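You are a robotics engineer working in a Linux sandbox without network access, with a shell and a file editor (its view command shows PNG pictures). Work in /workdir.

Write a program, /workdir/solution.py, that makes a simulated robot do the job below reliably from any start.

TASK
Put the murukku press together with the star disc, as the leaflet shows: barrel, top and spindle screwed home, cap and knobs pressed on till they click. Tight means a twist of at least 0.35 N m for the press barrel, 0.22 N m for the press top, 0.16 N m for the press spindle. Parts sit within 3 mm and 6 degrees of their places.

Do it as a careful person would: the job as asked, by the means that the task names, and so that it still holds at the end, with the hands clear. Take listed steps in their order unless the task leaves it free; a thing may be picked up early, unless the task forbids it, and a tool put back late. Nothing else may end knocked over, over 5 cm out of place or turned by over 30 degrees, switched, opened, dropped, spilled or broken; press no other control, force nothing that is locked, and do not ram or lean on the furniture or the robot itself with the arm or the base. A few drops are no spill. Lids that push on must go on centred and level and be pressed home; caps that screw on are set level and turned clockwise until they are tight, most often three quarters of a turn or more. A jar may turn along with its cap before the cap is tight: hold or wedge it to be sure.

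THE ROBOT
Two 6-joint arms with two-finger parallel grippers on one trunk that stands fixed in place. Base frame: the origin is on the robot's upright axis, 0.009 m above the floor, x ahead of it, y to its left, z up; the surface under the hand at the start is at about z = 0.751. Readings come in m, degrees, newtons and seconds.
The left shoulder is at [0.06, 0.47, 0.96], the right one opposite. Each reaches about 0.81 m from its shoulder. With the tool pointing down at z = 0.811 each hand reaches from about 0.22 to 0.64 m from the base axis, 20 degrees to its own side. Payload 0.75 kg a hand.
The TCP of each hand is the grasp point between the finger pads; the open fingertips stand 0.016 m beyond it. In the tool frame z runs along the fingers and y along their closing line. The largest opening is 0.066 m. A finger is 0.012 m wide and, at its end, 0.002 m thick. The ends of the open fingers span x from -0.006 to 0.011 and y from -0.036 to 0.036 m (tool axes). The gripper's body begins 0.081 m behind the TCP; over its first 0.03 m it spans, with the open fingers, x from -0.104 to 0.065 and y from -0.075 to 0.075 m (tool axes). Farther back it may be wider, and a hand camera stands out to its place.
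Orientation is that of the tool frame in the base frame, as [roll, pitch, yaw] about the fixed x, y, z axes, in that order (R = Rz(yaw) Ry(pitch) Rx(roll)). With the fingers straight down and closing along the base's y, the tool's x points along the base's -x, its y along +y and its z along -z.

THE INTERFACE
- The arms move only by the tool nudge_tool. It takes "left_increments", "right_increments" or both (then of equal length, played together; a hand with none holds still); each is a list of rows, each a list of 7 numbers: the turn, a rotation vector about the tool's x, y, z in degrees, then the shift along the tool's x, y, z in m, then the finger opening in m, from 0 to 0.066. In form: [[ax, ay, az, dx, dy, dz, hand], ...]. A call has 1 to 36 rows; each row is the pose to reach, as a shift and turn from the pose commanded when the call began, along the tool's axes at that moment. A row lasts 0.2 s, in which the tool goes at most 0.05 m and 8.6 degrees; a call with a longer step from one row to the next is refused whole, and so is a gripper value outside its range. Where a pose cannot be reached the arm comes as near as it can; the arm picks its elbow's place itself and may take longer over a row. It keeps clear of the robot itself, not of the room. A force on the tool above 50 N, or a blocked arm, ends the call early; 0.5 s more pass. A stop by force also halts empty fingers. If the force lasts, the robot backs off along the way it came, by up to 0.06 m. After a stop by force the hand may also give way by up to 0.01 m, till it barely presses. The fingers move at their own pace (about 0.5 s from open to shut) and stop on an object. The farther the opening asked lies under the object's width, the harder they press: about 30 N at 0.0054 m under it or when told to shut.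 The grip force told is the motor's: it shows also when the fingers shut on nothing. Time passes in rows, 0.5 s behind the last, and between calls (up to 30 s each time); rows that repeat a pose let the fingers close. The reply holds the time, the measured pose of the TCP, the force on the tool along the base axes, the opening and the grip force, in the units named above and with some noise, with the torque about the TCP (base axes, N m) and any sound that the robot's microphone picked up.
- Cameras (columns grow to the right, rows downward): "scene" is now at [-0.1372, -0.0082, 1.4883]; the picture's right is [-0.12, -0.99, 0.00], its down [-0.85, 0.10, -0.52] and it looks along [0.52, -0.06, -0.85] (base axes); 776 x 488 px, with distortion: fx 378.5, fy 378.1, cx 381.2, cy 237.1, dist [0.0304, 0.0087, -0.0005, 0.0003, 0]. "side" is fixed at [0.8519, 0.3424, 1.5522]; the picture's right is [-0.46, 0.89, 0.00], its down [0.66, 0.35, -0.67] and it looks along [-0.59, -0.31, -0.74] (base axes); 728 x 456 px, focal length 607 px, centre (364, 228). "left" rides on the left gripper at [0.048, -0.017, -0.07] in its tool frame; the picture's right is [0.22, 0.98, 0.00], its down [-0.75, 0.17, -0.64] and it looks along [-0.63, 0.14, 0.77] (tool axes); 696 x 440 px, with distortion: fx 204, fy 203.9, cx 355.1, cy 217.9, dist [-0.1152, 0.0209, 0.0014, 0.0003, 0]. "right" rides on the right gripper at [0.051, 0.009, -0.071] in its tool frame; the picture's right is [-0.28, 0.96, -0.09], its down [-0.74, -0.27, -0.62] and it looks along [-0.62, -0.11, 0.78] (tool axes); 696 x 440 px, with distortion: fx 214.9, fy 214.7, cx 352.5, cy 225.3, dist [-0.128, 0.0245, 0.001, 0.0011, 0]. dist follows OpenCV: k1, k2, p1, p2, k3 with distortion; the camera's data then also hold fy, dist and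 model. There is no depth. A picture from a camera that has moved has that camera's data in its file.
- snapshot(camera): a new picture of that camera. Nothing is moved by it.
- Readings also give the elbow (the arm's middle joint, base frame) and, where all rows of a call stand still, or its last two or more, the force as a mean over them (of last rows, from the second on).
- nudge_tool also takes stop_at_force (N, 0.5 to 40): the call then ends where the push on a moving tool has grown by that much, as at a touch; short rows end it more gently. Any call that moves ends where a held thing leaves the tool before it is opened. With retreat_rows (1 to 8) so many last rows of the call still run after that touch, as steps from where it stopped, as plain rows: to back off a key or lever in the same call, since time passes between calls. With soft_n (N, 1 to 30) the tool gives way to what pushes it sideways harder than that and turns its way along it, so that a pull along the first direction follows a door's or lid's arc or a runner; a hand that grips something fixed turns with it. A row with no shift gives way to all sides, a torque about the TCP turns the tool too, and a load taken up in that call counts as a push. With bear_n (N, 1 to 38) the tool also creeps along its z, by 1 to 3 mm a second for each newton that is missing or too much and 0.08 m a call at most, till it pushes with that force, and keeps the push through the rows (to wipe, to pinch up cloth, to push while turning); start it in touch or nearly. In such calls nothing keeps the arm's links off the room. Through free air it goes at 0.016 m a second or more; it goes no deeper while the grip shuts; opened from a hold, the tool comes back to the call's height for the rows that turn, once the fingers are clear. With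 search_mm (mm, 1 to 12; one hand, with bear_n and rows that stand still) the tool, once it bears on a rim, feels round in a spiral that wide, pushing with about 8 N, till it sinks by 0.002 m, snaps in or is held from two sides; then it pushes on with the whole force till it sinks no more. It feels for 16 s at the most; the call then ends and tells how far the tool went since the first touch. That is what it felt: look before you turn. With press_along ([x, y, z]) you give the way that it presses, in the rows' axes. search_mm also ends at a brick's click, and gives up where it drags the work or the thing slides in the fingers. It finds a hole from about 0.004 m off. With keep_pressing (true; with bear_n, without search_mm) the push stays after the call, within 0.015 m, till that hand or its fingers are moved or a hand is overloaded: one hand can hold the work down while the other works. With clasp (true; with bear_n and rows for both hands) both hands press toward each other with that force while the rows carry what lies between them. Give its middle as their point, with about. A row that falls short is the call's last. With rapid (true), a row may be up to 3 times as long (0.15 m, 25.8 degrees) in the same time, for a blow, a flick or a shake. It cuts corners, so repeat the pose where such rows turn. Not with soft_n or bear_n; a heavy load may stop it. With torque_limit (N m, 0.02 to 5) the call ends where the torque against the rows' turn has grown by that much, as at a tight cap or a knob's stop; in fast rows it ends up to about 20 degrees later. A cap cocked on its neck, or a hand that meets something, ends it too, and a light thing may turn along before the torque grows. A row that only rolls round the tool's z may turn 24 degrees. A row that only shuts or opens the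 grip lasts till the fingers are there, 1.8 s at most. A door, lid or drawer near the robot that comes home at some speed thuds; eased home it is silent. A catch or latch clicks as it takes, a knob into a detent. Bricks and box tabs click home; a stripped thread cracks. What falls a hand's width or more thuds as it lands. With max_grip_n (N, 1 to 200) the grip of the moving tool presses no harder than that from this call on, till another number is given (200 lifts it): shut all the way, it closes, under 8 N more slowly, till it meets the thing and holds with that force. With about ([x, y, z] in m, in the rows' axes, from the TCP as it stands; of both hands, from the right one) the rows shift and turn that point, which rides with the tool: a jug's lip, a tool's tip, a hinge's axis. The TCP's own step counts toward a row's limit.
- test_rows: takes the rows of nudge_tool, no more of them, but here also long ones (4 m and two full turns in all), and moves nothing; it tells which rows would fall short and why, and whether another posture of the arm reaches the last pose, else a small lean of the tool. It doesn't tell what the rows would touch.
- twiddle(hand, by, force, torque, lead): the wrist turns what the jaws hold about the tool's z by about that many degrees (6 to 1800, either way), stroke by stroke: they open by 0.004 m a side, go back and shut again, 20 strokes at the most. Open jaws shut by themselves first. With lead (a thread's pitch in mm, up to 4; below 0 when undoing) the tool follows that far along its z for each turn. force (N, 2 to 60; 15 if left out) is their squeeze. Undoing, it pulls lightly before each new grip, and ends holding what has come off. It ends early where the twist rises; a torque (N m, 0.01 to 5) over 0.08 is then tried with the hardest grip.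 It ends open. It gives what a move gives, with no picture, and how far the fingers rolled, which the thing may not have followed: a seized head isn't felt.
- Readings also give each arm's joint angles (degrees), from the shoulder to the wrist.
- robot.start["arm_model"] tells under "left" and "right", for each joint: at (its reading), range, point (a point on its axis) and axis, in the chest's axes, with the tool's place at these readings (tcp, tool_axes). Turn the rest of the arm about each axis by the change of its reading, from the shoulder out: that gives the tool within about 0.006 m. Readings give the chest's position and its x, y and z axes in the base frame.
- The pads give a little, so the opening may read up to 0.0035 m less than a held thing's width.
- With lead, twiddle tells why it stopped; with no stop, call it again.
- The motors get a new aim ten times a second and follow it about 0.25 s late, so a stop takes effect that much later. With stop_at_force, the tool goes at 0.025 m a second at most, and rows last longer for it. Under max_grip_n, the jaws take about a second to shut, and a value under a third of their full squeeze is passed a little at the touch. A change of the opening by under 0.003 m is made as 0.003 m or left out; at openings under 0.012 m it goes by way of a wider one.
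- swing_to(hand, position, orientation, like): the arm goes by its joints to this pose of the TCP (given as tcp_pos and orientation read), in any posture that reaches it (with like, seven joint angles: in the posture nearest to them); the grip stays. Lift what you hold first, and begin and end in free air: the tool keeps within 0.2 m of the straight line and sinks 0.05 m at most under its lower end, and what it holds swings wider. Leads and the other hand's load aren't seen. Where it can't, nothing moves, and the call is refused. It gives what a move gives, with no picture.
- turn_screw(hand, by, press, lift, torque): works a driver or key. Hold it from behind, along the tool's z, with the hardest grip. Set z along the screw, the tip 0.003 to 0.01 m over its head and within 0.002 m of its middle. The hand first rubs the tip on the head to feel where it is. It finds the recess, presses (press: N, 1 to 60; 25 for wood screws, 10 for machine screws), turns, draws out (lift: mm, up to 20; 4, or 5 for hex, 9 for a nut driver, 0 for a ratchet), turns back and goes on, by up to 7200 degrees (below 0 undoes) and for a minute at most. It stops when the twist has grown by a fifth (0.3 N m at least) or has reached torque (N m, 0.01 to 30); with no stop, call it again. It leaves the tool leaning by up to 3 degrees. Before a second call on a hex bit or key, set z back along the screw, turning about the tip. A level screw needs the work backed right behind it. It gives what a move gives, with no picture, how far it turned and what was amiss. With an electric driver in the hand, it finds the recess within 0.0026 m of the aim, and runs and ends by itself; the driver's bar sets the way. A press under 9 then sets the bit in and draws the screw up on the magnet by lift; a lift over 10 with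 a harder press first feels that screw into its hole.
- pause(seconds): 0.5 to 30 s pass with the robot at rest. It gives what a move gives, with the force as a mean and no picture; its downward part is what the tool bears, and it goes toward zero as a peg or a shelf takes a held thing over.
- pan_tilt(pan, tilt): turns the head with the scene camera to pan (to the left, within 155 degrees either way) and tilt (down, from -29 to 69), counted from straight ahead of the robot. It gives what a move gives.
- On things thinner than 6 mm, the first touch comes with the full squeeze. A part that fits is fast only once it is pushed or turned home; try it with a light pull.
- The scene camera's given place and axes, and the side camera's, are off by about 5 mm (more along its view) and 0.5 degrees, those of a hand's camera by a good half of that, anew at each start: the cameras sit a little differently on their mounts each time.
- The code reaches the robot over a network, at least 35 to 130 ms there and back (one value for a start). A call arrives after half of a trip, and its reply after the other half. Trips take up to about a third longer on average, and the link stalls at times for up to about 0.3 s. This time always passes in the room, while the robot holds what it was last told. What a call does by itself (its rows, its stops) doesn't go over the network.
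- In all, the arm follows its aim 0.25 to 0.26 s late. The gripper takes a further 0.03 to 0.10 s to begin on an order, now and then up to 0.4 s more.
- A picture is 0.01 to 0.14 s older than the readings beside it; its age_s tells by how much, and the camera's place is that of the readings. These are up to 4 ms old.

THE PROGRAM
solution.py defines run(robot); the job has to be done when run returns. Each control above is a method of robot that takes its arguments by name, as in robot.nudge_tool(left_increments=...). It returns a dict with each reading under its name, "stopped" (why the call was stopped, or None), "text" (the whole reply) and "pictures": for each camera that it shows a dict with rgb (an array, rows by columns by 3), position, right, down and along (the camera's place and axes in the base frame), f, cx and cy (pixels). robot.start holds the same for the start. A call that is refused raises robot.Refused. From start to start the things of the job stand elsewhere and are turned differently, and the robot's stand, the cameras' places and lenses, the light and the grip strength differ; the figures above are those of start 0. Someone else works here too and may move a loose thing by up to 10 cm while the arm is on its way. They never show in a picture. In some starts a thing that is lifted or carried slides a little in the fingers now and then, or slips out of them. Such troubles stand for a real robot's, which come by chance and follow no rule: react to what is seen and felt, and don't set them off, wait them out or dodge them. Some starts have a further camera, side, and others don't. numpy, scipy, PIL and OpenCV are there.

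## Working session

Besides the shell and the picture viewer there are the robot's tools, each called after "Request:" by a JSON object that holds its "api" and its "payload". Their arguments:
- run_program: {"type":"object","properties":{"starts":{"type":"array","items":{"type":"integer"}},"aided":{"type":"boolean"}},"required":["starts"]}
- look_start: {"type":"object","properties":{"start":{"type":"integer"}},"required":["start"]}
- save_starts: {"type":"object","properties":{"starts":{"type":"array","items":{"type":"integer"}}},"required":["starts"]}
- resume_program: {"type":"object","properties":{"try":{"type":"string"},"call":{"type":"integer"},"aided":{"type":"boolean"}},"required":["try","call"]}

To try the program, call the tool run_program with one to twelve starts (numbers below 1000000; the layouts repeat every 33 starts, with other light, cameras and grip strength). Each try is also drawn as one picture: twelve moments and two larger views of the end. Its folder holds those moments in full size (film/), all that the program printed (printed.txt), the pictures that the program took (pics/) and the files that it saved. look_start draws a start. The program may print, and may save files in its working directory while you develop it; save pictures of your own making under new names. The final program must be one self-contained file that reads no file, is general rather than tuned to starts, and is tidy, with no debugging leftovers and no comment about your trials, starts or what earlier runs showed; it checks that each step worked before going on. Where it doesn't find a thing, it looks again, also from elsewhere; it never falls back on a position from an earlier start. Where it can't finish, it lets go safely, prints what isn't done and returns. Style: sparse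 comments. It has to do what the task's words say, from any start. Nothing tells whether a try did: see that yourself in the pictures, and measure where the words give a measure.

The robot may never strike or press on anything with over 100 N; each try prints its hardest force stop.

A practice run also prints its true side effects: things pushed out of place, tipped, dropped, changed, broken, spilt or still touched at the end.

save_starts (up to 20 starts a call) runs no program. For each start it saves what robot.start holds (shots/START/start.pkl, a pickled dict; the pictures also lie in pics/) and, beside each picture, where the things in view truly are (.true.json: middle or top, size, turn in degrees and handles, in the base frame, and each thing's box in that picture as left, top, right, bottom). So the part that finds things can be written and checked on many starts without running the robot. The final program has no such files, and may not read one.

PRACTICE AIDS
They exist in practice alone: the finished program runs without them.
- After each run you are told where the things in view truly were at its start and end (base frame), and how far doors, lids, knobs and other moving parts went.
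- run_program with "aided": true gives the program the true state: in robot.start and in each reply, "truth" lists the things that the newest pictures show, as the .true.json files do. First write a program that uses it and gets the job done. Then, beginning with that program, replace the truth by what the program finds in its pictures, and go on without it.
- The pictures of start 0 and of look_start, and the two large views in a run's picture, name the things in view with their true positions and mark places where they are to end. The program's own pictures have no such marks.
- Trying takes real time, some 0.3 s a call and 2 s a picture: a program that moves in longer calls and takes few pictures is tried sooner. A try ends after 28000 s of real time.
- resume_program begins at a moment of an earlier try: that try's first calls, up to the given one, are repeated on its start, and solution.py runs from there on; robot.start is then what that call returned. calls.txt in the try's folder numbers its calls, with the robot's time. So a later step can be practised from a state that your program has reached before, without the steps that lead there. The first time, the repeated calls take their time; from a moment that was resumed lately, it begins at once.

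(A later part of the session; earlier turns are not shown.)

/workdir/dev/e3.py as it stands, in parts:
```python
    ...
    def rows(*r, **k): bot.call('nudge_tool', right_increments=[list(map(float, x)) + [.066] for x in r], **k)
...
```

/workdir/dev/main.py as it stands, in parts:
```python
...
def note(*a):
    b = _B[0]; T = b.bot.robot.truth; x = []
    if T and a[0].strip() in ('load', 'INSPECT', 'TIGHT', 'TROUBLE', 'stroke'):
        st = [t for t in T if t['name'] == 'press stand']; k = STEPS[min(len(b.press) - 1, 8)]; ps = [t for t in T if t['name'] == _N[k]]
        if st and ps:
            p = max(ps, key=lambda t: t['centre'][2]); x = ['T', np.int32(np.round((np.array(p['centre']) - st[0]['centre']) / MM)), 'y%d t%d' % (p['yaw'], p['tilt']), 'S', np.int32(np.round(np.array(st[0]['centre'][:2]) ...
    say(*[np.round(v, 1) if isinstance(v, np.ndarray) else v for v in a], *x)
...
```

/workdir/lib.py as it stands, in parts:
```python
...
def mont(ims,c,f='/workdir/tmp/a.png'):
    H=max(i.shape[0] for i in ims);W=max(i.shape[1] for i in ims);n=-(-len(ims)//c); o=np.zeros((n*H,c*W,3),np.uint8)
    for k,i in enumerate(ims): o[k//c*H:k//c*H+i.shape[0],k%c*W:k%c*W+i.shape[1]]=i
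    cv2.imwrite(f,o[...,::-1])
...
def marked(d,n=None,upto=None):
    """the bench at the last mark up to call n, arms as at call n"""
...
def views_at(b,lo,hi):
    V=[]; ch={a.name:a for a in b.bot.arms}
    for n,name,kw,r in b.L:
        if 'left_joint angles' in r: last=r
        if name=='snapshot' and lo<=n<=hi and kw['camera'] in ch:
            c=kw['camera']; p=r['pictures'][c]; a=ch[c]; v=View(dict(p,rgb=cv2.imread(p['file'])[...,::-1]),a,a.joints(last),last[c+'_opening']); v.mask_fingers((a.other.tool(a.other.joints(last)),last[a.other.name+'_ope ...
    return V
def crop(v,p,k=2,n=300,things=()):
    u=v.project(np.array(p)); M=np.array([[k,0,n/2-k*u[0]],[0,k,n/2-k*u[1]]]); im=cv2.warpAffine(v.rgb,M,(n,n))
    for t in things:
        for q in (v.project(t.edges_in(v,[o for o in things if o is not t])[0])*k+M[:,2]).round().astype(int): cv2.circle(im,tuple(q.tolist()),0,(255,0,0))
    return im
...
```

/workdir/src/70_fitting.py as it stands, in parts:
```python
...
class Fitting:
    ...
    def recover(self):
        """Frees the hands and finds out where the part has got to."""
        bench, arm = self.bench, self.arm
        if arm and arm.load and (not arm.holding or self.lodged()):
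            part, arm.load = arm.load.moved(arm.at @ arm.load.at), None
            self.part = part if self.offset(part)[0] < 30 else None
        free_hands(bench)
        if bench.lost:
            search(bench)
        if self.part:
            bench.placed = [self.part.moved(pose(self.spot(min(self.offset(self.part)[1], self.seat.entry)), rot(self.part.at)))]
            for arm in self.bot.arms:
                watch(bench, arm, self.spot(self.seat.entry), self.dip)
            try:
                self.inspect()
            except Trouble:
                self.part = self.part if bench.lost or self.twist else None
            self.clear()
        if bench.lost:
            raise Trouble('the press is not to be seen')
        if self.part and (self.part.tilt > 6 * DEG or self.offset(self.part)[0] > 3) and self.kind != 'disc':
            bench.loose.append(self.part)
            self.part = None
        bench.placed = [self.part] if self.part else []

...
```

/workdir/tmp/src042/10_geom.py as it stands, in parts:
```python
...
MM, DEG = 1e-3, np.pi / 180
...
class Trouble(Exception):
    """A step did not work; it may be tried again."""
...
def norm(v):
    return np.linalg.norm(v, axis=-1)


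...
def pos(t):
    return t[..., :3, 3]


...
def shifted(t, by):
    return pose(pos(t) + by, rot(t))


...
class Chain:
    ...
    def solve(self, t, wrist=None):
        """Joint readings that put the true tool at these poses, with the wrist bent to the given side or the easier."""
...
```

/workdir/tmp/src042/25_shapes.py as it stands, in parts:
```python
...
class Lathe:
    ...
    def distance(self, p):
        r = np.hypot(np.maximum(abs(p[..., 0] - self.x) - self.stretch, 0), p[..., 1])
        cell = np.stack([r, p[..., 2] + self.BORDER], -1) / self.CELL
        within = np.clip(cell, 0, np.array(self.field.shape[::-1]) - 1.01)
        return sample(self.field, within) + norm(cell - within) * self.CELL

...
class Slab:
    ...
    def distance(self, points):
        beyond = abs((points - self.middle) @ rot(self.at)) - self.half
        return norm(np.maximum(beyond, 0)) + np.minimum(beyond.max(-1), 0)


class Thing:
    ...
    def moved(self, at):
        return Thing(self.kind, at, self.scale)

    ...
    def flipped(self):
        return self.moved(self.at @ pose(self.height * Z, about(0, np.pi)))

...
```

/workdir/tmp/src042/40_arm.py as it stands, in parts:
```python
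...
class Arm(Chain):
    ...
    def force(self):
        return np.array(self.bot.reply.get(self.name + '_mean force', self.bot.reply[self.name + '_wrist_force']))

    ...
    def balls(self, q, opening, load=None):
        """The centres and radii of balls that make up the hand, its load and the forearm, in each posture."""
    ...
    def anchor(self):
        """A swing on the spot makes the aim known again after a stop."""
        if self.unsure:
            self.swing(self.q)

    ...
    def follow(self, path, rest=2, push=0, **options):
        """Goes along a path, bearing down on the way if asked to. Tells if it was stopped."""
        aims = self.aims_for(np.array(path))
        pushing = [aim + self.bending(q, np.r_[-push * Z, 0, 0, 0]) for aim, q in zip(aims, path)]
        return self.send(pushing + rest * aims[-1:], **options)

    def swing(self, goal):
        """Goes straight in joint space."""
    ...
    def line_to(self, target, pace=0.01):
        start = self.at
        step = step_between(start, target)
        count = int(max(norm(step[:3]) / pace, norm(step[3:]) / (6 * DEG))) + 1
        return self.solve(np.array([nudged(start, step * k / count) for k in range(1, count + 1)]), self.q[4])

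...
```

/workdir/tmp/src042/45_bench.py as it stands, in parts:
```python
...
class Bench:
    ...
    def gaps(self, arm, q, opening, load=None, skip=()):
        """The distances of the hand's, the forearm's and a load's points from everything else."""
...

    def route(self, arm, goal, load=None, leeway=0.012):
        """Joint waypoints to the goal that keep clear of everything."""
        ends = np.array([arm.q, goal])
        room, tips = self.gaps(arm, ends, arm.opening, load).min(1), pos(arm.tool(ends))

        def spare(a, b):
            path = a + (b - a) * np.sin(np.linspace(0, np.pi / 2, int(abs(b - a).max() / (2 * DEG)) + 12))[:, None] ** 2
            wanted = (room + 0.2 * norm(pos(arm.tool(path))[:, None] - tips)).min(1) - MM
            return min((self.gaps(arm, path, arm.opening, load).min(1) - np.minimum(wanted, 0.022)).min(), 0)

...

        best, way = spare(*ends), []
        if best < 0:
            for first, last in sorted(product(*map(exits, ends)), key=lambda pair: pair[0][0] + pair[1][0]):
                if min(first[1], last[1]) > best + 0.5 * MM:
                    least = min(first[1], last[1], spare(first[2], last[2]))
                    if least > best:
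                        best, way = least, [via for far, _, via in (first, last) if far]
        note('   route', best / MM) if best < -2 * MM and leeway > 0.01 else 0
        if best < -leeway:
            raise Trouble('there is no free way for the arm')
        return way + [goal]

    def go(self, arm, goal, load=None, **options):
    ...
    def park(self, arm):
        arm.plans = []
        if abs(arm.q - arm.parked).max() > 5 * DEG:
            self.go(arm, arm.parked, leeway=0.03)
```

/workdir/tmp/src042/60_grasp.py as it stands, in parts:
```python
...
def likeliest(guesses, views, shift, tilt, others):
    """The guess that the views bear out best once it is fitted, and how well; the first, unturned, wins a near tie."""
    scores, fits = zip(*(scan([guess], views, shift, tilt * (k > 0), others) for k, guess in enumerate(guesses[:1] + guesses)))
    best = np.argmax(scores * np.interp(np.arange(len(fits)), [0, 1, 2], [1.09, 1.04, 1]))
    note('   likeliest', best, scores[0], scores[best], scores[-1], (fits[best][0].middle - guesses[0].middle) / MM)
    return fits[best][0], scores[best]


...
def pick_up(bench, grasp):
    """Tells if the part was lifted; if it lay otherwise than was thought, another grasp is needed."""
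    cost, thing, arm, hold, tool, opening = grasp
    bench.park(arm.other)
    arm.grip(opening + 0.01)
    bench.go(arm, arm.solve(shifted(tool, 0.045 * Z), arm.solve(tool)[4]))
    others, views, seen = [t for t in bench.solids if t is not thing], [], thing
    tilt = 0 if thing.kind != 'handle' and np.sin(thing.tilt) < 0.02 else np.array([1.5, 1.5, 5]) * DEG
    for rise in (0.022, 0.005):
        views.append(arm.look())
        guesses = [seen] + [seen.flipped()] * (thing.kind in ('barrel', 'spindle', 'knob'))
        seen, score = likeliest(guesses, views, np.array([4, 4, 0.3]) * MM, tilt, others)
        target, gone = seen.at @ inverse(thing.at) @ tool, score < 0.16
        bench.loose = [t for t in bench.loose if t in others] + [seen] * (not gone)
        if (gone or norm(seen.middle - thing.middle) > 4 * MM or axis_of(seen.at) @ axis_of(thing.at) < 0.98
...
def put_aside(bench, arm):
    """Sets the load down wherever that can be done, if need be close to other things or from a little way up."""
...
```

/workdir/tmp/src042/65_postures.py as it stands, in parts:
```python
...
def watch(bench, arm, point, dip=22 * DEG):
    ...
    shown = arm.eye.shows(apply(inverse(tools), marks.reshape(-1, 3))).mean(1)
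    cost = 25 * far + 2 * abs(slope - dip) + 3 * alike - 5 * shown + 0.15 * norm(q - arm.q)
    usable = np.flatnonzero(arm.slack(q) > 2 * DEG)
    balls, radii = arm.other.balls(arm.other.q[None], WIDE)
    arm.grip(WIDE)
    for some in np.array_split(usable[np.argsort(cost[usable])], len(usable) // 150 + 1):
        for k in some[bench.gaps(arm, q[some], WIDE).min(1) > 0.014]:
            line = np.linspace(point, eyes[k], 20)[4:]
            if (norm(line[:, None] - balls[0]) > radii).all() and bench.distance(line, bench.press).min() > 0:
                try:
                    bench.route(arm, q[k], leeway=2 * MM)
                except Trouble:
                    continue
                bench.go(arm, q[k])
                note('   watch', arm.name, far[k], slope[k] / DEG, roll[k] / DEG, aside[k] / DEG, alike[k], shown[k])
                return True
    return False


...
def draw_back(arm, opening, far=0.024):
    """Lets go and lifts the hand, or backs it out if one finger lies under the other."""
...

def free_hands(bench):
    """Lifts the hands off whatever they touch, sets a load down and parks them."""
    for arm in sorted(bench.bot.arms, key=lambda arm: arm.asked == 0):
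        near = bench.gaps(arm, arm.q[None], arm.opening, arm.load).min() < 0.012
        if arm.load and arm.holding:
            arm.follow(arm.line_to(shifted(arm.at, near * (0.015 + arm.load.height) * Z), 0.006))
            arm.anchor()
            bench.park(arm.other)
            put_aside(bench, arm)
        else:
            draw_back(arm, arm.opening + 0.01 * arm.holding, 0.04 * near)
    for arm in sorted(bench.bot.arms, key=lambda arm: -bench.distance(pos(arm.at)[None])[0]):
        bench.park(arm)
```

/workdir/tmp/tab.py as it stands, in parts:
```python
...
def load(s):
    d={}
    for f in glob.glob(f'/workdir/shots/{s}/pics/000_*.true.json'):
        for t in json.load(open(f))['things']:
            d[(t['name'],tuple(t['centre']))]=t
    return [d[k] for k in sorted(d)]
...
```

```bash
cd /workdir && grep -h "route" runs/03[6-9]_start*/out.txt runs/04*_start*/out.txt | awk '{print $2}' | sort -n | tr '\n' ' '; cat > tmp/e1.py <<'E'
from tmp.ed import *
sub('45','''    def route(self, arm, goal, load=None, leeway=0.012):
        """Joint waypoints to the goal that keep clear of everything."""''','''    def route(self, arm, goal, load=None):
        """How much the best way to the goal lacks of a safe distance from everything, and its joint waypoints."""''')
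sub('45','''        note('   route', best / MM) if best < -2 * MM and leeway > 0.01 else 0
        if best < -leeway:
            raise Trouble('there is no free way for the arm')
        return way + [goal]
''','''        return -best, way + [goal]
''')
fun('45','go','''
    def go(self, arm, goal, load=None, leeway=0.018, stops=0):
        """Friction bends the start of a swing, so the way out of a tight place is played in rows. So is the rest of the
        way after a stop, for at long reach and high speed friction passes for a force."""
        lack, way = self.route(arm, goal, load)
        note('   route', -lack / MM) if lack > 2 * MM else 0
        if lack > leeway:
            raise Trouble('there is no free way for the arm')
        for via in way:
            path = np.linspace(arm.q, via, int(abs(via - arm.q).max() / (2.5 * DEG)) + 2)
            tight = len(path) if stops else np.cumprod(self.gaps(arm, path[:8], arm.opening, load).min(1) < 0.026).sum()
            if tight and arm.follow(path[1:tight + 1], 0) or arm.swing(via):
                note('STOPPED', self.bot.robot.n, self.bot.reply['stopped'][:70])
                if stops > 1 or load and not arm.holding:
                    raise Trouble(self.bot.reply['stopped'])
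                arm.anchor()
                return self.go(arm, goal, load, 0.03, stops + 1)
''')
sub('65','''            if (norm(line[:, None] - balls[0]) > radii).all() and bench.distance(line, bench.press).min() > 0:
                try:
                    bench.route(arm, q[k], leeway=2 * MM)
                except Trouble:
                    continue
''','''            in_sight = (norm(line[:, None] - balls[0]) > radii).all() and bench.distance(line, bench.press).min() > 0
            if in_sight and bench.route(arm, q[k])[0] < 2 * MM:
''')
fun('65','free_hands','''
def free_hands(bench):
    """Lifts the hands off whatever they touch, sets a load down and parks them."""
    for arm in sorted(bench.bot.arms, key=lambda arm: arm.asked == 0):
        if arm.load and arm.holding:
            path = arm.line_to(shifted(arm.at, (0.015 + arm.load.height) * Z), 0.006)
            near = bench.gaps(arm, path, arm.opening, arm.load).min(1) < 0.018
            arm.follow(path[:np.cumprod(near & (path[:, 2] > arm.crook + 16 * DEG)).sum() + 1])
            arm.anchor()
            bench.park(arm.other)
            put_aside(bench, arm)
        else:
            near = bench.gaps(arm, arm.q[None], arm.opening, arm.load).min() < 0.012
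            draw_back(arm, arm.opening + 0.01 * arm.holding, 0.04 * near)
    for arm in sorted(bench.bot.arms, key=lambda arm: -bench.distance(pos(arm.at)[None])[0]):
        bench.park(arm)
''')
sub('60','''    bench.go(arm, arm.solve(shifted(tool, 0.045 * Z), arm.solve(tool)[4]))
    others, views''','''    above = arm.solve(shifted(tool, 0.045 * Z), arm.solve(tool)[4])
    if bench.route(arm, above)[0] > 0.008 + 0.002 * len(bench.snags):
        bench.snags.append(grasp)
        return False
    bench.go(arm, above)
    others, views''')
E
PYTHONPATH=. python tmp/e1.py; grep -n "route(\|leeway" src/*.py
```

```text
-13.8 -13.8 -13.8 -13.8 -13.8 -13.8 -13.8 -7.07 -6.94 -5.22 -5.15 -5.01 -5 -4.83 -4.47 -4.17 -4.1 -3.73 -3.32 -2.86 -2.85 -2.85 -2.65 -2.33 -2.3 -2.3 -2.18 -2.1 -2.07 -2.04 -2.03 -2.01 src/45_bench.py:92:    def route(self, arm, goal, load=None):
src/45_bench.py:124:    def go(self, arm, goal, load=None, leeway=0.018, stops=0):
src/45_bench.py:127:        lack, way = self.route(arm, goal, load)
src/45_bench.py:129:        if lack > leeway:
src/45_bench.py:144:            self.go(arm, arm.parked, leeway=0.03)
src/60_grasp.py:97:    if bench.route(arm, above)[0] > 0.008 + 0.002 * len(bench.snags):
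src/65_postures.py:33:            if in_sight and bench.route(arm, q[k])[0] < 2 * MM:
```

```bash
cd /workdir && grep -n "" runs/042_start77/out.txt | sed -n '/==== spindle/,/MARK spindle/p' | grep -v "watch\|down\|   press\|settled\|twist\|stroke\|push\|fits" | cut -c1-130 | sed 's/  */ /g' | head -90
```

```text
180:==== spindle
181: grasp 0.9 right (55 22 4) 130 True
182: likeliest 2 0.117 0.169 0.169 [ 6.3 -0.4 0. ]
183: grasp 2.24 right (55 22 4) 50 False
184: likeliest 1 0.162 0.223 0.175 [8.6 3.9 0.2]
185: grasp 1.67 right (55 22 4) 50 False
186: likeliest 0 0.199 0.199 0.131 [4.3 4.1 0. ]
187: grasp 1.69 right (55 22 4) 50 False
188: likeliest 0 0.187 0.187 0.114 [-0.2 -0. 0.4]
189: likeliest 0 0.206 0.206 0.141 [4.1 3.3 0.2]
190: grasp 1.71 right (55 22 4) 50 False
191: likeliest 0 0.189 0.189 0.112 [-4.2 -3.6 0. ]
192: grasp 1.67 right (55 22 4) 50 False
193: likeliest 0 0.2 0.2 0.104 [ 4.8 4. -0.2]
194: grasp 1.73 right (55 22 4) 50 False
195: likeliest 1 0.209 0.224 0.105 [3.7 3.6 0. ]
196: grasp 1.47 right (55 22 4) 50 False
197: likeliest 1 0.199 0.215 0.116 [ 8.7 6.3 -0.2]
198:TROUBLE 496 it could not be picked up T [ 191 -118 -31] y-88 t84 S [418 88] y-150
199: grasp 1.49 right (55 22 4) 50 False
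200: likeliest 0 0.243 0.243 0.184 [0.5 0.4 0.2]
201: likeliest 0 0.274 0.274 0.258 [ 0.1 -0. -0.1]
202: at [-0.1 -0. 0.5] 3.4
203: grip -22.7
204: grasp 3.16 right (55 22 4) 50 False
205: likeliest 0 0.312 0.312 0.26 [-0.7 0.3 -0.2]
206: likeliest 0 0.319 0.319 0.244 [ 0.1 0.1 -0.2]
207: at [-0.1 -0.4 -0.8] 2.4
208: grip -22.7
209:bottle cap 0.52
210:spindle 0.367
211:stars (0.598 0.253)
212:FOUND True 605
213: grasp 2.25 right (55 22 4) 130 True
214: likeliest 0 0.427 0.427 0.292 [ 0.5 -0.2 0.4]
215: likeliest 0 0.468 0.468 0.247 [-0.5 -0.2 0.3]
216: at [ 3. 6.4 17.4] 16.4
217: grasp 2.28 right (55 22 4) 130 True
218: likeliest 2 0.0397 0.0776 0.0776 [ 4. -4.1 0. ]
219: route -3.73
220:bottle cap 0.583
221:spindle 0.352
222:stars (0.705 0.214)
223:FOUND True 704
224: grasp 2.97 right (55 22 4) 40 False
225: likeliest 2 0.128 0.339 0.339 [ 4.9 -4.7 -0.2]
226: grasp 4.19 right (55 22 4) 140 True
227: likeliest 1 0.233 0.33 0.233 [-3.8 -2.2 -0.5]
228: grasp 4.32 right (24 10.8 3) 140 True
229: likeliest 0 0.405 0.405 0.361 [-1.5 -1.5 -0.2]
230: likeliest 1 0.348 0.4 0.284 [ 0.7 2.1 -0.1]
231: at [-0.7 -0.5 -0.1] 2.7
232: grip -10.7
233:bottle cap 0.629
234:spindle 0.183
235:stars (0.724 0.25)
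236:FOUND False 810
237:bottle cap 0.606
238:spindle 0.256
239:stars (0.615 0.273)
240:FOUND True 885
241: grasp 2.58 right (55 22 4) 130 True
242: likeliest 1 0.319 0.421 0.177 [-0.9 -1.6 -0.8]
243: likeliest 0 0.438 0.438 0.199 [ 0.7 0.8 -0.6]
244: at [-0.3 0.6 0.3] 5.5
245: grip -0.438
246: route -4.47
247:TROUBLE 905 it could not be picked up T [ -24 -205 -22] y-149 t84 S [418 88] y-150
248: grasp 0.742 right (55 22 4) 50 False
249: likeliest 1 0.357 0.422 0.28 [-1.3 -5. 0.1]
250: grasp 0.771 right (55 22 4) 50 False
251: likeliest 1 0.403 0.444 0.222 [-1.4 0.3 0.1]
252: likeliest 0 0.392 0.392 0.21 [ 0.1 -0. -0.2]
253: at [-0.4 -0.2 -0.8] 4.3
254: grip -0.238
257: likeliest 1 0.251 0.49 0.116 [-0.9 0.2 -1. ]
258: load 939 [-1.5 5. 25.6] 5.14 T [ 0 1 203] y-65 t5 S [418 88] y-150
260: likeliest 0 0.497 0.497 0.506 [ 0.2 -0.1 0.2]
261: load 942 [0.2 0.5 7.1] 0.189 T [ 1 0 185] y-65 t0 S [418 88] y-150
269: likeliest 0 0.517 0.517 0.529 [-0.1 0. 0.3]
270: load 950 [-0.2 -0.6 -6.5] 1.03 T [ 0 1 172] y-63 t0 S [418 88] y-150
272: likeliest 0 0.488 0.488 0.489 [ 0.1 -0.3 -0. ]
273: INSPECT 957 0.329 17.3 1.48e-06 0.488 T [ 0 0 170] y-139 t0 S [418 88] y-151
294: TIGHT 0.507 T [ 0 0 152] y78 t0 S [417 89] y-153
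297: likeliest 0 0.42 0.42 0.428 [-0.4 -0.1 0. ]
298: INSPECT 1040 0.372 0.0858 0 0.42 T [ 0 0 152] y78 t0 S [417 89] y-153
299:MARK spindle 1045 clock 1537 real 2271 cpu 202 mem 339
```

```bash
cd /workdir && cat > tmp/b3.py <<'E'
import glob,re,numpy as np,collections
ok=collections.defaultdict(list); moved=collections.defaultdict(list)
for f in sorted(glob.glob('runs/03[5-9]_start*/out.txt')+glob.glob('runs/04*_start*/out.txt')):
    L=open(f).read().split('\n'); kind=None
    for i,l in enumerate(L):
        if l.startswith('===='): kind=l.split()[1]
        if l.strip().startswith('grasp'):
            j=i+1; s=[]
            while j<len(L) and (L[j].strip().startswith('likeliest') or L[j].strip().startswith('route')):
                if 'likel' in L[j]: s.append(float(L[j].split()[3]))
                j+=1
            if not s: continue
            good=L[j].strip().startswith('at') and L[j+1].strip().startswith('grip') and abs(float(L[j+1].split()[1]))<3
            if good: ok[kind].append(min(s))
            else: moved[kind].append((f[5:8]+'_'+f[14:-8],s[-1],L[j].split()[0][:4]))
for k in ok: print(k,len(ok[k]),np.sort(ok[k])[:6],np.median(ok[k]))
for k in moved: print(k,' '.join('%s:%.2f%s'%(a,b,c[0]) for a,b,c in moved[k]))
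E
python tmp/b3.py
```

```text
disc 81 [0.494 0.496 0.537 0.553 0.557 0.563] 0.683
barrel 63 [0.369 0.389 0.419 0.419 0.429 0.431] 0.487
piston 59 [0.404 0.444 0.473 0.492 0.511 0.512] 0.585
top 58 [0.41  0.475 0.486 0.493 0.495 0.504] 0.5455000000000001
spindle 71 [0.162 0.173 0.176 0.179 0.179 0.191] 0.289
handle 54 [0.424 0.433 0.436 0.442 0.454 0.456] 0.5165
cap 66 [0.318 0.367 0.368 0.378 0.384 0.404] 0.618
knob 85 [0.21  0.295 0.355 0.382 0.393 0.406] 0.548
top 036_17:0.03s 039_14:0.28a 039_14:0.29a 039_14:0.28a 039_14:0.29a 039_14:0.29a 039_14:0.31a 039_14:0.30a 039_14:0.32a 039_14:0.32a 039_14:0.20a 039_14:0.27g 039_14:0.24a 039_14:0.15F 039_3:0.59g 041_39:0.46g
spindle 036_17:0.31g 036_17:0.32g 036_17:0.27g 036_17:0.29g 037_6:0.32g 038_10:0.16s 038_10:0.26g 038_10:0.22g 039_3:0.34g 039_37:0.29a 039_37:0.21g 040_13:0.20g 040_19:0.27g 041_33:0.26g 041_36:0.34g 041_36:0.25g 041_36:0.34g 041_36:0.25g 041_36:0.26g 041_36:0.34g 041_38:0.22g 041_38:0.21g 041_38:0.26g 041_38:0.23g 042_52:0.24g 042_77:0.17g 042_77:0.22g 042_77:0.20g 042_77:0.21g 042_77:0.19g 042_77:0.20g 042_77:0.22g 042_77:0.21T 042_77:0.27a 042_77:0.32a 042_77:0.47a 042_77:0.08b 042_77:0.34g 042_77:0.33g 042_77:0.40a 042_77:0.42g
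handle 036_17:0.30g 036_17:0.35g 039_13:0.11F 039_40:0.46a 039_40:0.13F 041_36:0.05s 041_70:0.59g
cap 036_17:0.33g 039_13:0.47g 039_13:0.46g 039_8:0.08F 041_35:0.06s 041_51:0.43a 041_51:0.42a 041_51:0.37g 041_70:0.50g 041_70:0.63g
knob 037_6:0.03g 038_5:0.47g 038_5:0.41r 039_10:0.14g 039_12:0.41g 039_37:0.23g 039_37:0.18g 039_37:0.26g 039_37:0.20g 039_37:0.23g 039_37:0.19g 039_37:0.18g 039_37:0.21T 039_37:0.17g 039_37:0.13d 039_37:0.23g 039_37:0.16d 039_37:0.16d 039_37:0.14d 039_37:0.20g 039_37:0.42g 039_37:0.20T 039_37:0.42g 039_37:0.18g 039_37:0.45g 039_37:0.23g 039_37:0.43g 039_37:0.21g 039_37:0.41g 039_37:0.22T 039_37:0.42g 039_37:0.23g 039_37:0.43g 039_37:0.17F 039_37:0.23g 039_37:0.35g 039_37:0.10d 039_37:0.13T 039_37:0.12d 039_37:0.12d 039_37:0.16d 039_37:0.26g 039_37:0.20g 039_37:0.19g 039_37:0.19g 039_37:0.21T 039_37:0.20g 039_37:0.19g 039_37:0.18g 039_37:0.18g 039_37:0.18g 039_37:0.18g 039_37:0.21r 040_15:0.59g 040_42:0.14s 040_47:0.16g 040_47:0.14b 041_39:0.58g 041_50:0.45g 041_76:0.39g 042_34:0.56g 042_70:0.51g 042_78:0.12g
piston 038_10:0.05s 038_7:0.04s 039_3:0.04s 040_41:0.51g 040_41:0.51g
barrel 038_4:0.48g 038_9:0.29g 038_9:0.51g 039_12:0.08F 039_37:0.46g 040_37:0.48g 040_43:0.17g 040_43:0.14s 041_36:0.13s 042_80:0.47g
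disc 039_15:0.78g 039_15:0.76a 039_15:0.15h 040_37:0.65a 040_37:0.73g 040_43:0.43g 040_43:0.40a 040_43:0.65g 040_43:0.69a 040_44:0.45a 040_44:0.14d 040_46:0.68a 040_46:0.14d 040_46:0.77g 041_34:0.58g 041_38:0.70g 041_50:0.58a 041_50:0.79g
```

```bash
cd /workdir; grep -n "def " lib.py; cat tmp/fs.py; for f in runs/04*_start*/out.txt; do echo -n "${f:5:12} "; sed -n '/==== spindle/,/  grip/p' $f | grep "likeliest\|grasp" | awk '{if($1=="grasp") printf "[%s %s %s] ",$3,$7,$8; else printf "%s ",$4}'; grep "MARK top" $f | awk '{print $3}'; done
```

```text
5:def readlog(dir):
14:def logviews(L,ch):
22:def mont(ims,c,f='/workdir/tmp/a.png'):
26:def surveyed(dir):
38:def trues(st):
44:def note(*a): NOTES.append(a)
45:def draw(im,proj,things,eye,col=(255,0,0),sp=.001):
51:    def __init__(s,st): s.start=st
52:def marked(d,n=None,upto=None):
62:        def sw(g,a=a): a.q=g
65:def views_at(b,lo,hi):
72:def crop(v,p,k=2,n=300,things=()):
77:def true_at(b,name,n):
"""fs.py run mark lo hi kinds: rerun a search offline"""
from lib import *
import lib, inspect
src=open('src/55_find.py').read()
src=src[src.index("def rated"):src.index("def find_loose")].replace("        found.append(","        kind in SHOW and merit>.3 and print(\"  \",kind,thing.middle/MM,round(thing.tilt/DEG),\"sc %.2f ag %.2f col %.2f afl %.1f => %.2f\"%(score,thing.agreement(near,bench.solids),miscolour(thing,near),afloat/MM,merit))\n        found.append(")
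lib.SHOW=sys.argv[5:]; exec(src,vars(lib))
d=sys.argv[1]; b=marked(d,int(sys.argv[2])); V=views_at(b,int(sys.argv[3]),int(sys.argv[4]))
print(lib.find_loose(b,relief_of(b,V),V))
for t in b.loose: print(t.kind,t.middle/MM,round(t.tilt/DEG))
print([x.middle/MM for x in b.boards])
T={}
for v in V:
    for t in v.truth or []: T[t['name'],round(t['centre'][1],2)]=t
print([(k[0],t['centre'],t['tilt']) for k,t in T.items() if any(s in k[0] for s in lib.SHOW)])
040_start10/ [right 50 False] 0.224 0.253 610
040_start13/ [right 60 False] 0.203 [right 60 False] 0.255 0.239 746
040_start15/ [right 40 False] 0.36 0.401 511
040_start19/ [right 80 False] 0.27 [right 80 False] 0.261 0.337 565
040_start37/ 040_start41/ [right 80 False] 0.367 0.395 933
040_start42/ [right 40 False] 0.321 0.322 576
040_start43/ [right 50 False] 0.363 0.373 1037
040_start44/ 040_start45/ 040_start46/ 040_start47/ [right 50 False] 0.411 0.472 534
041_start33/ [right 40 False] 0.217 0.256 [right 80 False] 0.179 0.259 497
041_start34/ 041_start35/ [right 50 False] 0.319 0.313 512
041_start36/ [right 60 True] 0.339 [right 120 True] 0.251 [right 60 True] 0.343 [right 80 False] 0.254 [right 60 True] 0.258 [right 120 True] 0.225 0.206 671
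041_start38/ [right 80 False] 0.222 [right 40 False] 0.215 [right 90 False] 0.262 [right 80 False] 0.233 0.226 [right 90 False] 0.261 0.271 580
041_start39/ [right 40 False] 0.464 0.506 535
041_start48/ [right 40 False] 0.351 0.381 433
041_start50/ [right 130 True] 0.52 0.396 629
041_start51/ [right 100 False] 0.179 0.199 522
041_start70/ [right 40 False] 0.25 0.287 502
041_start76/ [right 50 False] 0.162 0.202 467
041_start79/ [right 80 False] 0.191 0.224 573
042_start34/ [right 40 False] 0.353 0.35 429
042_start50/ [right 120 True] 0.412 0.43 513
042_start51/ [right 100 False] 0.184 0.173 441
042_start52/ [right 50 False] 0.243 [right 80 False] 0.244 0.274 532
042_start70/ [right 40 False] 0.346 0.379 433
042_start73/ [right 100 False] 0.446 0.456 544
042_start74/ [right 80 False] 0.34 0.406 477
042_start75/ [right 40 False] 0.345 0.372 439
042_start77/ [right 130 True] 0.169 [right 50 False] 0.223 [right 50 False] 0.199 [right 50 False] 0.187 0.206 [right 50 False] 0.189 [right 50 False] 0.2 [right 50 False] 0.224 [right 50 False] 0.215 [right 50 False] 0.243 0.274 435
042_start78/ [right 80 False] 0.372 0.398 452
042_start80/ [right 50 False] 0.42 0.515 422
042_start82/ 
```

```bash
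cd /workdir && cat src/25_shapes.py src/26_parts.py
```

```text
# ---------------------------------------------------------------- shapes

class Lathe:
    """A profile (radius, height; mm, anticlockwise) turned about z, drawn out along x by stretch and set at x."""
    CELL, BORDER = 0.25 * MM, 30 * MM

    def __init__(self, profile, stretch=0, x=0):
        self.profile, self.stretch, self.x = np.array(profile, float) * MM, stretch * MM, x * MM

    @cached_property
    def field(self):
        size = ((self.profile.max(0) + [self.BORDER, 2 * self.BORDER]) / self.CELL).astype(int)
        solid = np.zeros(size[::-1], np.uint8)
        cv2.fillPoly(solid, [np.int32((self.profile + [0, self.BORDER]) / self.CELL * 16)], 1, shift=4)
        outside, inside = ndimage.distance_transform_edt(1 - solid), ndimage.distance_transform_edt(solid)
        return np.float32((outside - inside + solid) * self.CELL)

    def distance(self, p):
        r = np.hypot(np.maximum(abs(p[..., 0] - self.x) - self.stretch, 0), p[..., 1])
        cell = np.stack([r, p[..., 2] + self.BORDER], -1) / self.CELL
        within = np.clip(cell, 0, np.array(self.field.shape[::-1]) - 1.01)
        return sample(self.field, within) + norm(cell - within) * self.CELL

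    def edges(self, eye, spacing):
        """Points and tangents of the creases and outlines that face the eye, and the profile index of each."""
        eye = eye - self.x * X
        ahead = np.roll(self.profile, -1, 0) - self.profile
        normal = unit(ahead[:, ::-1] * [1, -1])
        earlier = np.roll(normal, 1, 0)
        radius = self.profile[:, 0]
        counts = np.ceil((2 * np.pi * radius + 4 * self.stretch) / spacing * (radius > 0)).astype(int)
        k = np.repeat(np.arange(len(radius)), counts)
        r, share = radius[k], np.concatenate([(np.arange(n) + 0.5) / n for n in counts if n])
        half, run = np.where(share < 0.5, 1, -1), share % 0.5 * (2 * np.pi * r + 4 * self.stretch)
        angle = np.minimum(run / r, np.pi)
        out = half[:, None] * np.c_[np.sin(angle), -np.cos(angle), 0 * r]
        points = r[:, None] * out + np.c_[half * (self.stretch - run + angle * r), 0 * r, self.profile[k, 1]]
        sight = unit(eye - points)
        sight = np.c_[(sight * out).sum(1), sight[:, 2]]
        a, b = (sight * normal[k]).sum(1), (sight * earlier[k]).sum(1)
        convex = (earlier[:, 0] * normal[:, 1] > earlier[:, 1] * normal[:, 0])[k]
        sharp = ((normal * earlier).sum(1) < 0.65)[k]
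        keep = (a * b < 0) & convex | (a > 0) & (b > 0) & sharp
        found = [(points[keep], np.cross(Z, out[keep]), k[keep].astype(float))]

        counts = np.round(norm(ahead) / spacing * (radius > 0)).astype(int)
        k = np.repeat(np.arange(len(radius)), counts)
        share = np.concatenate([(np.arange(n) + 0.5) / max(n, 1) for n in counts])
        r, z = (self.profile[k] + share[:, None] * ahead[k]).T
        with np.errstate(all='ignore'):
            swing = np.arccos((r + (z - eye[2]) * normal[k, 1] / normal[k, 0]) / norm(eye[:2]))
        keep = np.isfinite(swing) & (normal[k, 0] > 0)
        for side in (1, -1):
            angle = np.arctan2(eye[1], eye[0]) + side * swing[keep]
            out = np.c_[np.cos(angle), np.sin(angle), 0 * angle]
            points = r[keep, None] * out + np.c_[np.sign(out[:, 0]) * self.stretch, 0 * angle, z[keep]]
            found.append((points, unit(ahead[k[keep], :1] * out + ahead[k[keep], 1:] * Z), (k + share)[keep]))
        points, tangents, index = (np.concatenate(column) for column in zip(*found))
        return points + self.x * X, tangents, index


class Slab:
    """A board, by the pose of its underside and its sides in mm."""

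    def __init__(self, at, sides):
        self.at, self.half = at, np.array(sides) * MM / 2
        self.middle, self.extent = apply(at, self.half * Z), norm(self.half)

    def distance(self, points):
        beyond = abs((points - self.middle) @ rot(self.at)) - self.half
        return norm(np.maximum(beyond, 0)) + np.minimum(beyond.max(-1), 0)


class Thing:
    """A part where it is believed to be."""

    def __init__(self, kind, at, scale=1.0):
        self.kind, self.at, self.scale = kind, at, scale
        self.lathes = SHAPES[kind]

    def moved(self, at):
        return Thing(self.kind, at, self.scale)

    @property
    def height(self):
        return self.scale * max(lathe.profile[:, 1].max() for lathe in self.lathes)

    @property
    def radius(self):
        return self.scale * max(lathe.profile[:, 0].max() + lathe.stretch for lathe in self.lathes)

    @property
    def extent(self):
        return np.hypot(self.radius, self.height / 2)

    @property
    def middle(self):
        return apply(self.at, self.height / 2 * Z)

    @property
    def tilt(self):
        return np.arccos(np.clip(axis_of(self.at)[2], -1, 1))

    def point(self, z, x=0):
        """A point of the part, given in mm of its drawing."""
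        return apply(self.at, np.array([x, 0, z]) * MM * self.scale)

    def distance(self, points):
        local = (points - pos(self.at)) @ rot(self.at) / self.scale
        return self.scale * np.min([lathe.distance(local) for lathe in self.lathes], 0)

    def hides(self, points, eye):
        way = unit(eye - points)
        nearest = ((self.middle - points) * way).sum(1)
        test = (norm(points + nearest[:, None] * way - self.middle) < self.extent) & (nearest > -self.extent)
        if not test.any():
            return test
        first = np.maximum(nearest[test] - self.extent, 0.8 * MM)[:, None]
        lengths = first + (nearest[test, None] + self.extent - first) * np.linspace(0, 1, 36) ** 1.4
        hidden = np.zeros(len(points), bool)
        hidden[test] = (self.distance(points[test, None] + lengths[..., None] * way[test, None]) < -0.25 * MM).any(1)
        return hidden

    def edges(self, eye, spacing, others=()):
        """The edge points and tangents that are seen from the eye."""
        local_eye = (eye - pos(self.at)) @ rot(self.at) / self.scale
        found = [lathe.edges(local_eye, max(spacing, self.extent / 30)) for lathe in self.lathes]
        points = apply(self.at, self.scale * np.vstack([f[0] for f in found]))
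        tangents = np.vstack([f[1] for f in found]) @ rot(self.at).T
        for thing in (self, *others):
            seen = ~thing.hides(points, eye)
            points, tangents = points[seen], tangents[seen]
        return points, tangents

    def edges_in(self, view, others=()):
        points, tangents = self.edges(pos(view.pose), 2 * view.scale_at(self.middle), others)
        seen = view.shows(points)
        return points[seen], tangents[seen]

    def stripes_in(self, view):
        """Points and tangents along the ridges of the spindle's thread."""
        facing = heading_of(apply(inverse(self.at), pos(view.pose)))
        angle, height = grid(facing + np.array([-0.55, 0, 0.55]), np.arange(3, 47, 1.7) * MM).T
        points = apply(self.at, self.scale * (5.5 * MM * about(2, angle)[..., 0] + height[:, None] * Z))
        seen = view.shows(points) & (self.kind == 'spindle')
        return points[seen], (about(2, angle[seen])[..., 1] + 0.15 * Z) @ rot(self.at).T

    def skin(self):
        """Points on the surface."""
        rings = [about(2, np.arange(12) * 30 * DEG)[:, None] @ np.insert(lathe.profile, 1, 0, 1)[..., None]
                 for lathe in self.lathes]
        points = [ring.reshape(-1, 3) + (lathe.x + lathe.stretch * np.sign(ring.reshape(-1, 3))) * X
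                  for ring, lathe in zip(rings, self.lathes)]
        return apply(self.at, self.scale * np.unique(np.vstack(points), axis=0))

    def flipped(self):
        return self.moved(self.at @ pose(self.height * Z, about(0, np.pi)))

    def agreement(self, views, others=(), moves=None, blur=0):
        """How well the views' edges bear the thing out, from 0 to 1; or that after each of some small moves a view."""
        matches, count = np.zeros(moves[0].shape[:-2] if moves else ()), 10
        for view, move in zip(views, moves or [np.eye(4)] * len(views)):
            edges = self.edges_in(view, others)
            for (points, tangents), weight in ((edges, 1), (self.stripes_in(view), len(edges[0]) / 160)):
                matches += weight * view.edge_match(points, tangents, move, blur) if len(points) else 0
            count += len(edges[0])
        return matches / count

    def fitted(self, *arguments, **options):
        return fit_together([self], *arguments, **options)[0]


def group_agreement(things, views, others, *arguments):
    return np.mean([t.agreement(views, [o for o in (*things, *others) if o is not t], *arguments) for t in things], 0)


def scan(things, views, shift, tilt, others):
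    """Tries many moves with shifts and tilts about so large. Returns the best one's score and the things after it.

    Two cameras' lines of sight never quite meet, so the gap between them is sought as well."""
    chance, steps, middle = np.random.default_rng(), np.zeros((1, 7)), things[-1].middle
    gaps = np.outer([0.5, -0.5], unit(np.cross(pos(views[0].pose) - middle, pos(views[-1].pose) - middle)))
    spread = np.r_[shift * np.ones(3), tilt * np.ones(3), 0.8 * MM]
    count = 25 * np.count_nonzero(spread) ** 2
    for share, blur in ((1, 2.5), (0.5, 2), (0.3, 1.4), (0.18, 1), (0.1, 0.6)):
        steps = np.vstack([steps, chance.choice(steps, count) + share * spread * chance.normal(size=(count, 7))])
        moves = pose(middle + steps[:, :3], turn(steps[:, 3:6])) @ pose(-middle)
        scores = group_agreement(things, views, others, [shifted(moves, steps[:, 6:] * gap) for gap in gaps], blur)
        order = np.argsort(0.002 * norm(steps / (spread + 1e-9)) ** 2 - scores)
        steps = steps[order[:20]]
    views = [view.relative(pose(steps[0, 6] * gap)) for view, gap in zip(views, gaps)]
    things = fit_together([t.moved(moves[order[0]] @ t.at) for t in things], views, shift, tilt / 3, (2, 1.3, 1), others)
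    return group_agreement(things, views, others), things


def fit_together(things, views, shift, tilt=0, reaches=(3, 1.5, 1), others=(), growth=0):
    """The things, moved as one onto their edges in the views; shift, tilt and growth tell how far they may be off."""
    middle = things[-1].middle

    def placed(x):
        r = turn(x[3:6])
        return [Thing(t.kind, pose(middle + x[:3] + (1 + x[6]) * r @ (pos(t.at) - middle), r @ rot(t.at)),
                      t.scale * (1 + x[6])) for t in things]

    def edges(x):
        group = placed(x)
        for view in views:
            found = [t.edges_in(view, [o for o in (*group, *others) if o is not t]) for t in group]
            points, tangents = (np.vstack(column) for column in zip(*found))
            local = (points - middle - x[:3]) @ turn(x[3:6]) / (1 + x[6])
            yield view, lambda y, local=local: middle + y[:3] + (1 + y[6]) * local @ turn(y[3:6]).T, tangents

    spread = np.r_[shift * np.ones(3), tilt * np.ones(3), growth] + 1e-6
    return placed(fit_edges(edges, np.zeros(7), spread, reaches)[0])


PIN = 53.1
SHAPES = {
    'stand': [Lathe([(0, 0), (70, 0), (74.8, 3), (74.8, 11), (71.5, 14.2), (0, 14.2)]),
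              Lathe([(18.3, 59.3), (33.8, 59.3), (33.8, 76), (25.5, 76), (25.5, 64.6), (18.3, 64.6)])],
    'disc': [Lathe([(0, 0), (23.5, 0), (23.9, 2.5), (0, 2.5)])],
    'barrel': [Lathe([(22, 0), (24.5, 0), (24.5, 11.6), (27.8, 11.6), (27.8, 17), (25, 17), (25, 75), (22, 75)])],
    'piston': [Lathe([(0, 0), (20, 0), (21.2, 1), (21.2, 8.3), (7, 8.3), (7, 57.3), (10, 57.3), (10, 72.2), (0, 72.2)])],
    'top': [Lathe([(25.7, 0), (28.8, 0), (28.8, 14.5), (26.9, 16), (13, 16), (13, 31.3), (12.1, 32), (6.1, 32),
                   (6.1, 12.3), (25.7, 12.3)])],
    'spindle': [Lathe([(0, 0), (4, 0), (5.4, 1.5), (5.4, 49.2), (11, 49.2), (11, 61), (5.4, 61), (5.4, 72.7),
                       (3.2, 72.7), (3.2, 79.7), (2, 81), (0, 81)])],
    'handle': [Lathe([(5.4, 0), (10.9, 0), (10.9, 12), (5.4, 12)]),
               Lathe([(0, 0.6), (6.8, 0.6), (6.8, 8), (0, 8)], stretch=54),
               *(Lathe([(0, 8), (3.4, 8), (3.4, 23), (2.6, 24), (0, 24)], x=x) for x in (PIN, -PIN))],
    'cap': [Lathe([(4, 0), (8.8, 0), (8.8, 9), (6.1, 11.8), (0, 11.8), (0, 9), (4, 9)])],
    'knob': [Lathe([(4.3, 0), (8.5, 0), (8.8, 6.3), (11, 15.5), (11.4, 21.2), (11, 26.2), (7.8, 30.8), (0, 30.8),
                    (0, 17), (4.3, 17)])],
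    'legs': [Lathe([(0, 14), (65, 14), (60, 45), (50, 63), (34, 72), (34, 60), (0, 60)])],
    'holder': [Lathe([(6.7, 0), (14.8, 0), (14.8, 30), (6.7, 30)])],
    'bottle cap': [Lathe([(0, 0), (18.5, 0), (18.5, 51), (0, 51)])],
}
SHAPES['spare disc'] = SHAPES['disc']
WEIGHTS = {'disc': 0.3, 'barrel': 2.2, 'piston': 0.9, 'top': 1.7, 'spindle': 0.7, 'handle': 0.5}
```

```bash
cd /workdir && sed -n 65,90p lib.py; cat > tmp/b4.py <<'E'
from lib import *
ims=[]
for d,m in (('042_start51',441),('041_start76',467),('041_start79',573),('041_start33',497)):
    b=marked(d,m); t=[t for t in b.loose if t.kind=='spindle'][0]
    V=views_at(b,m,m+12)[:2]; oth=[x for x in b.solids if x is not t]
    s,sc=likeliest([t,t.flipped()],V[:1],np.array([4,4,.3])*MM,np.array([1.5,1.5,5])*DEG,oth); print(d,sc,s.tilt/DEG,len(V))
    ims+=[crop(V[0],s.middle,2,200),crop(V[0],s.middle,2,200,[s])]
mont(ims,4)
E
./py tmp/b4.py
```

```text
def views_at(b,lo,hi):
    V=[]; ch={a.name:a for a in b.bot.arms}
    for n,name,kw,r in b.L:
        if 'left_joint angles' in r: last=r
        if name=='snapshot' and lo<=n<=hi and kw['camera'] in ch:
            c=kw['camera']; p=r['pictures'][c]; a=ch[c]; v=View(dict(p,rgb=cv2.imread(p['file'])[...,::-1]),a,a.joints(last),last[c+'_opening']); v.mask_fingers((a.other.tool(a.other.joints(last)),last[a.other.name+'_opening'])); v.n=n; v.truth=r.get('truth'); V.append(v)
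    return V
def crop(v,p,k=2,n=300,things=()):
    u=v.project(np.array(p)); M=np.array([[k,0,n/2-k*u[0]],[0,k,n/2-k*u[1]]]); im=cv2.warpAffine(v.rgb,M,(n,n))
    for t in things:
        for q in (v.project(t.edges_in(v,[o for o in things if o is not t])[0])*k+M[:,2]).round().astype(int): cv2.circle(im,tuple(q.tolist()),0,(255,0,0))
    return im
def true_at(b,name,n):
    for l in b.L[::-1]:
        T=[t for t in l[3].get('truth') or [] if name in t['name']]
        if l[0]<=n and T: return T
042_start51 0.18566053129066346 97.42035849323075 2
041_start76 0.15535656236171796 85.18843970360801 2
041_start79 0.1918004846811308 84.93741177742822 2
041_start33 0.24494361983661486 84.72650599742225 2
```

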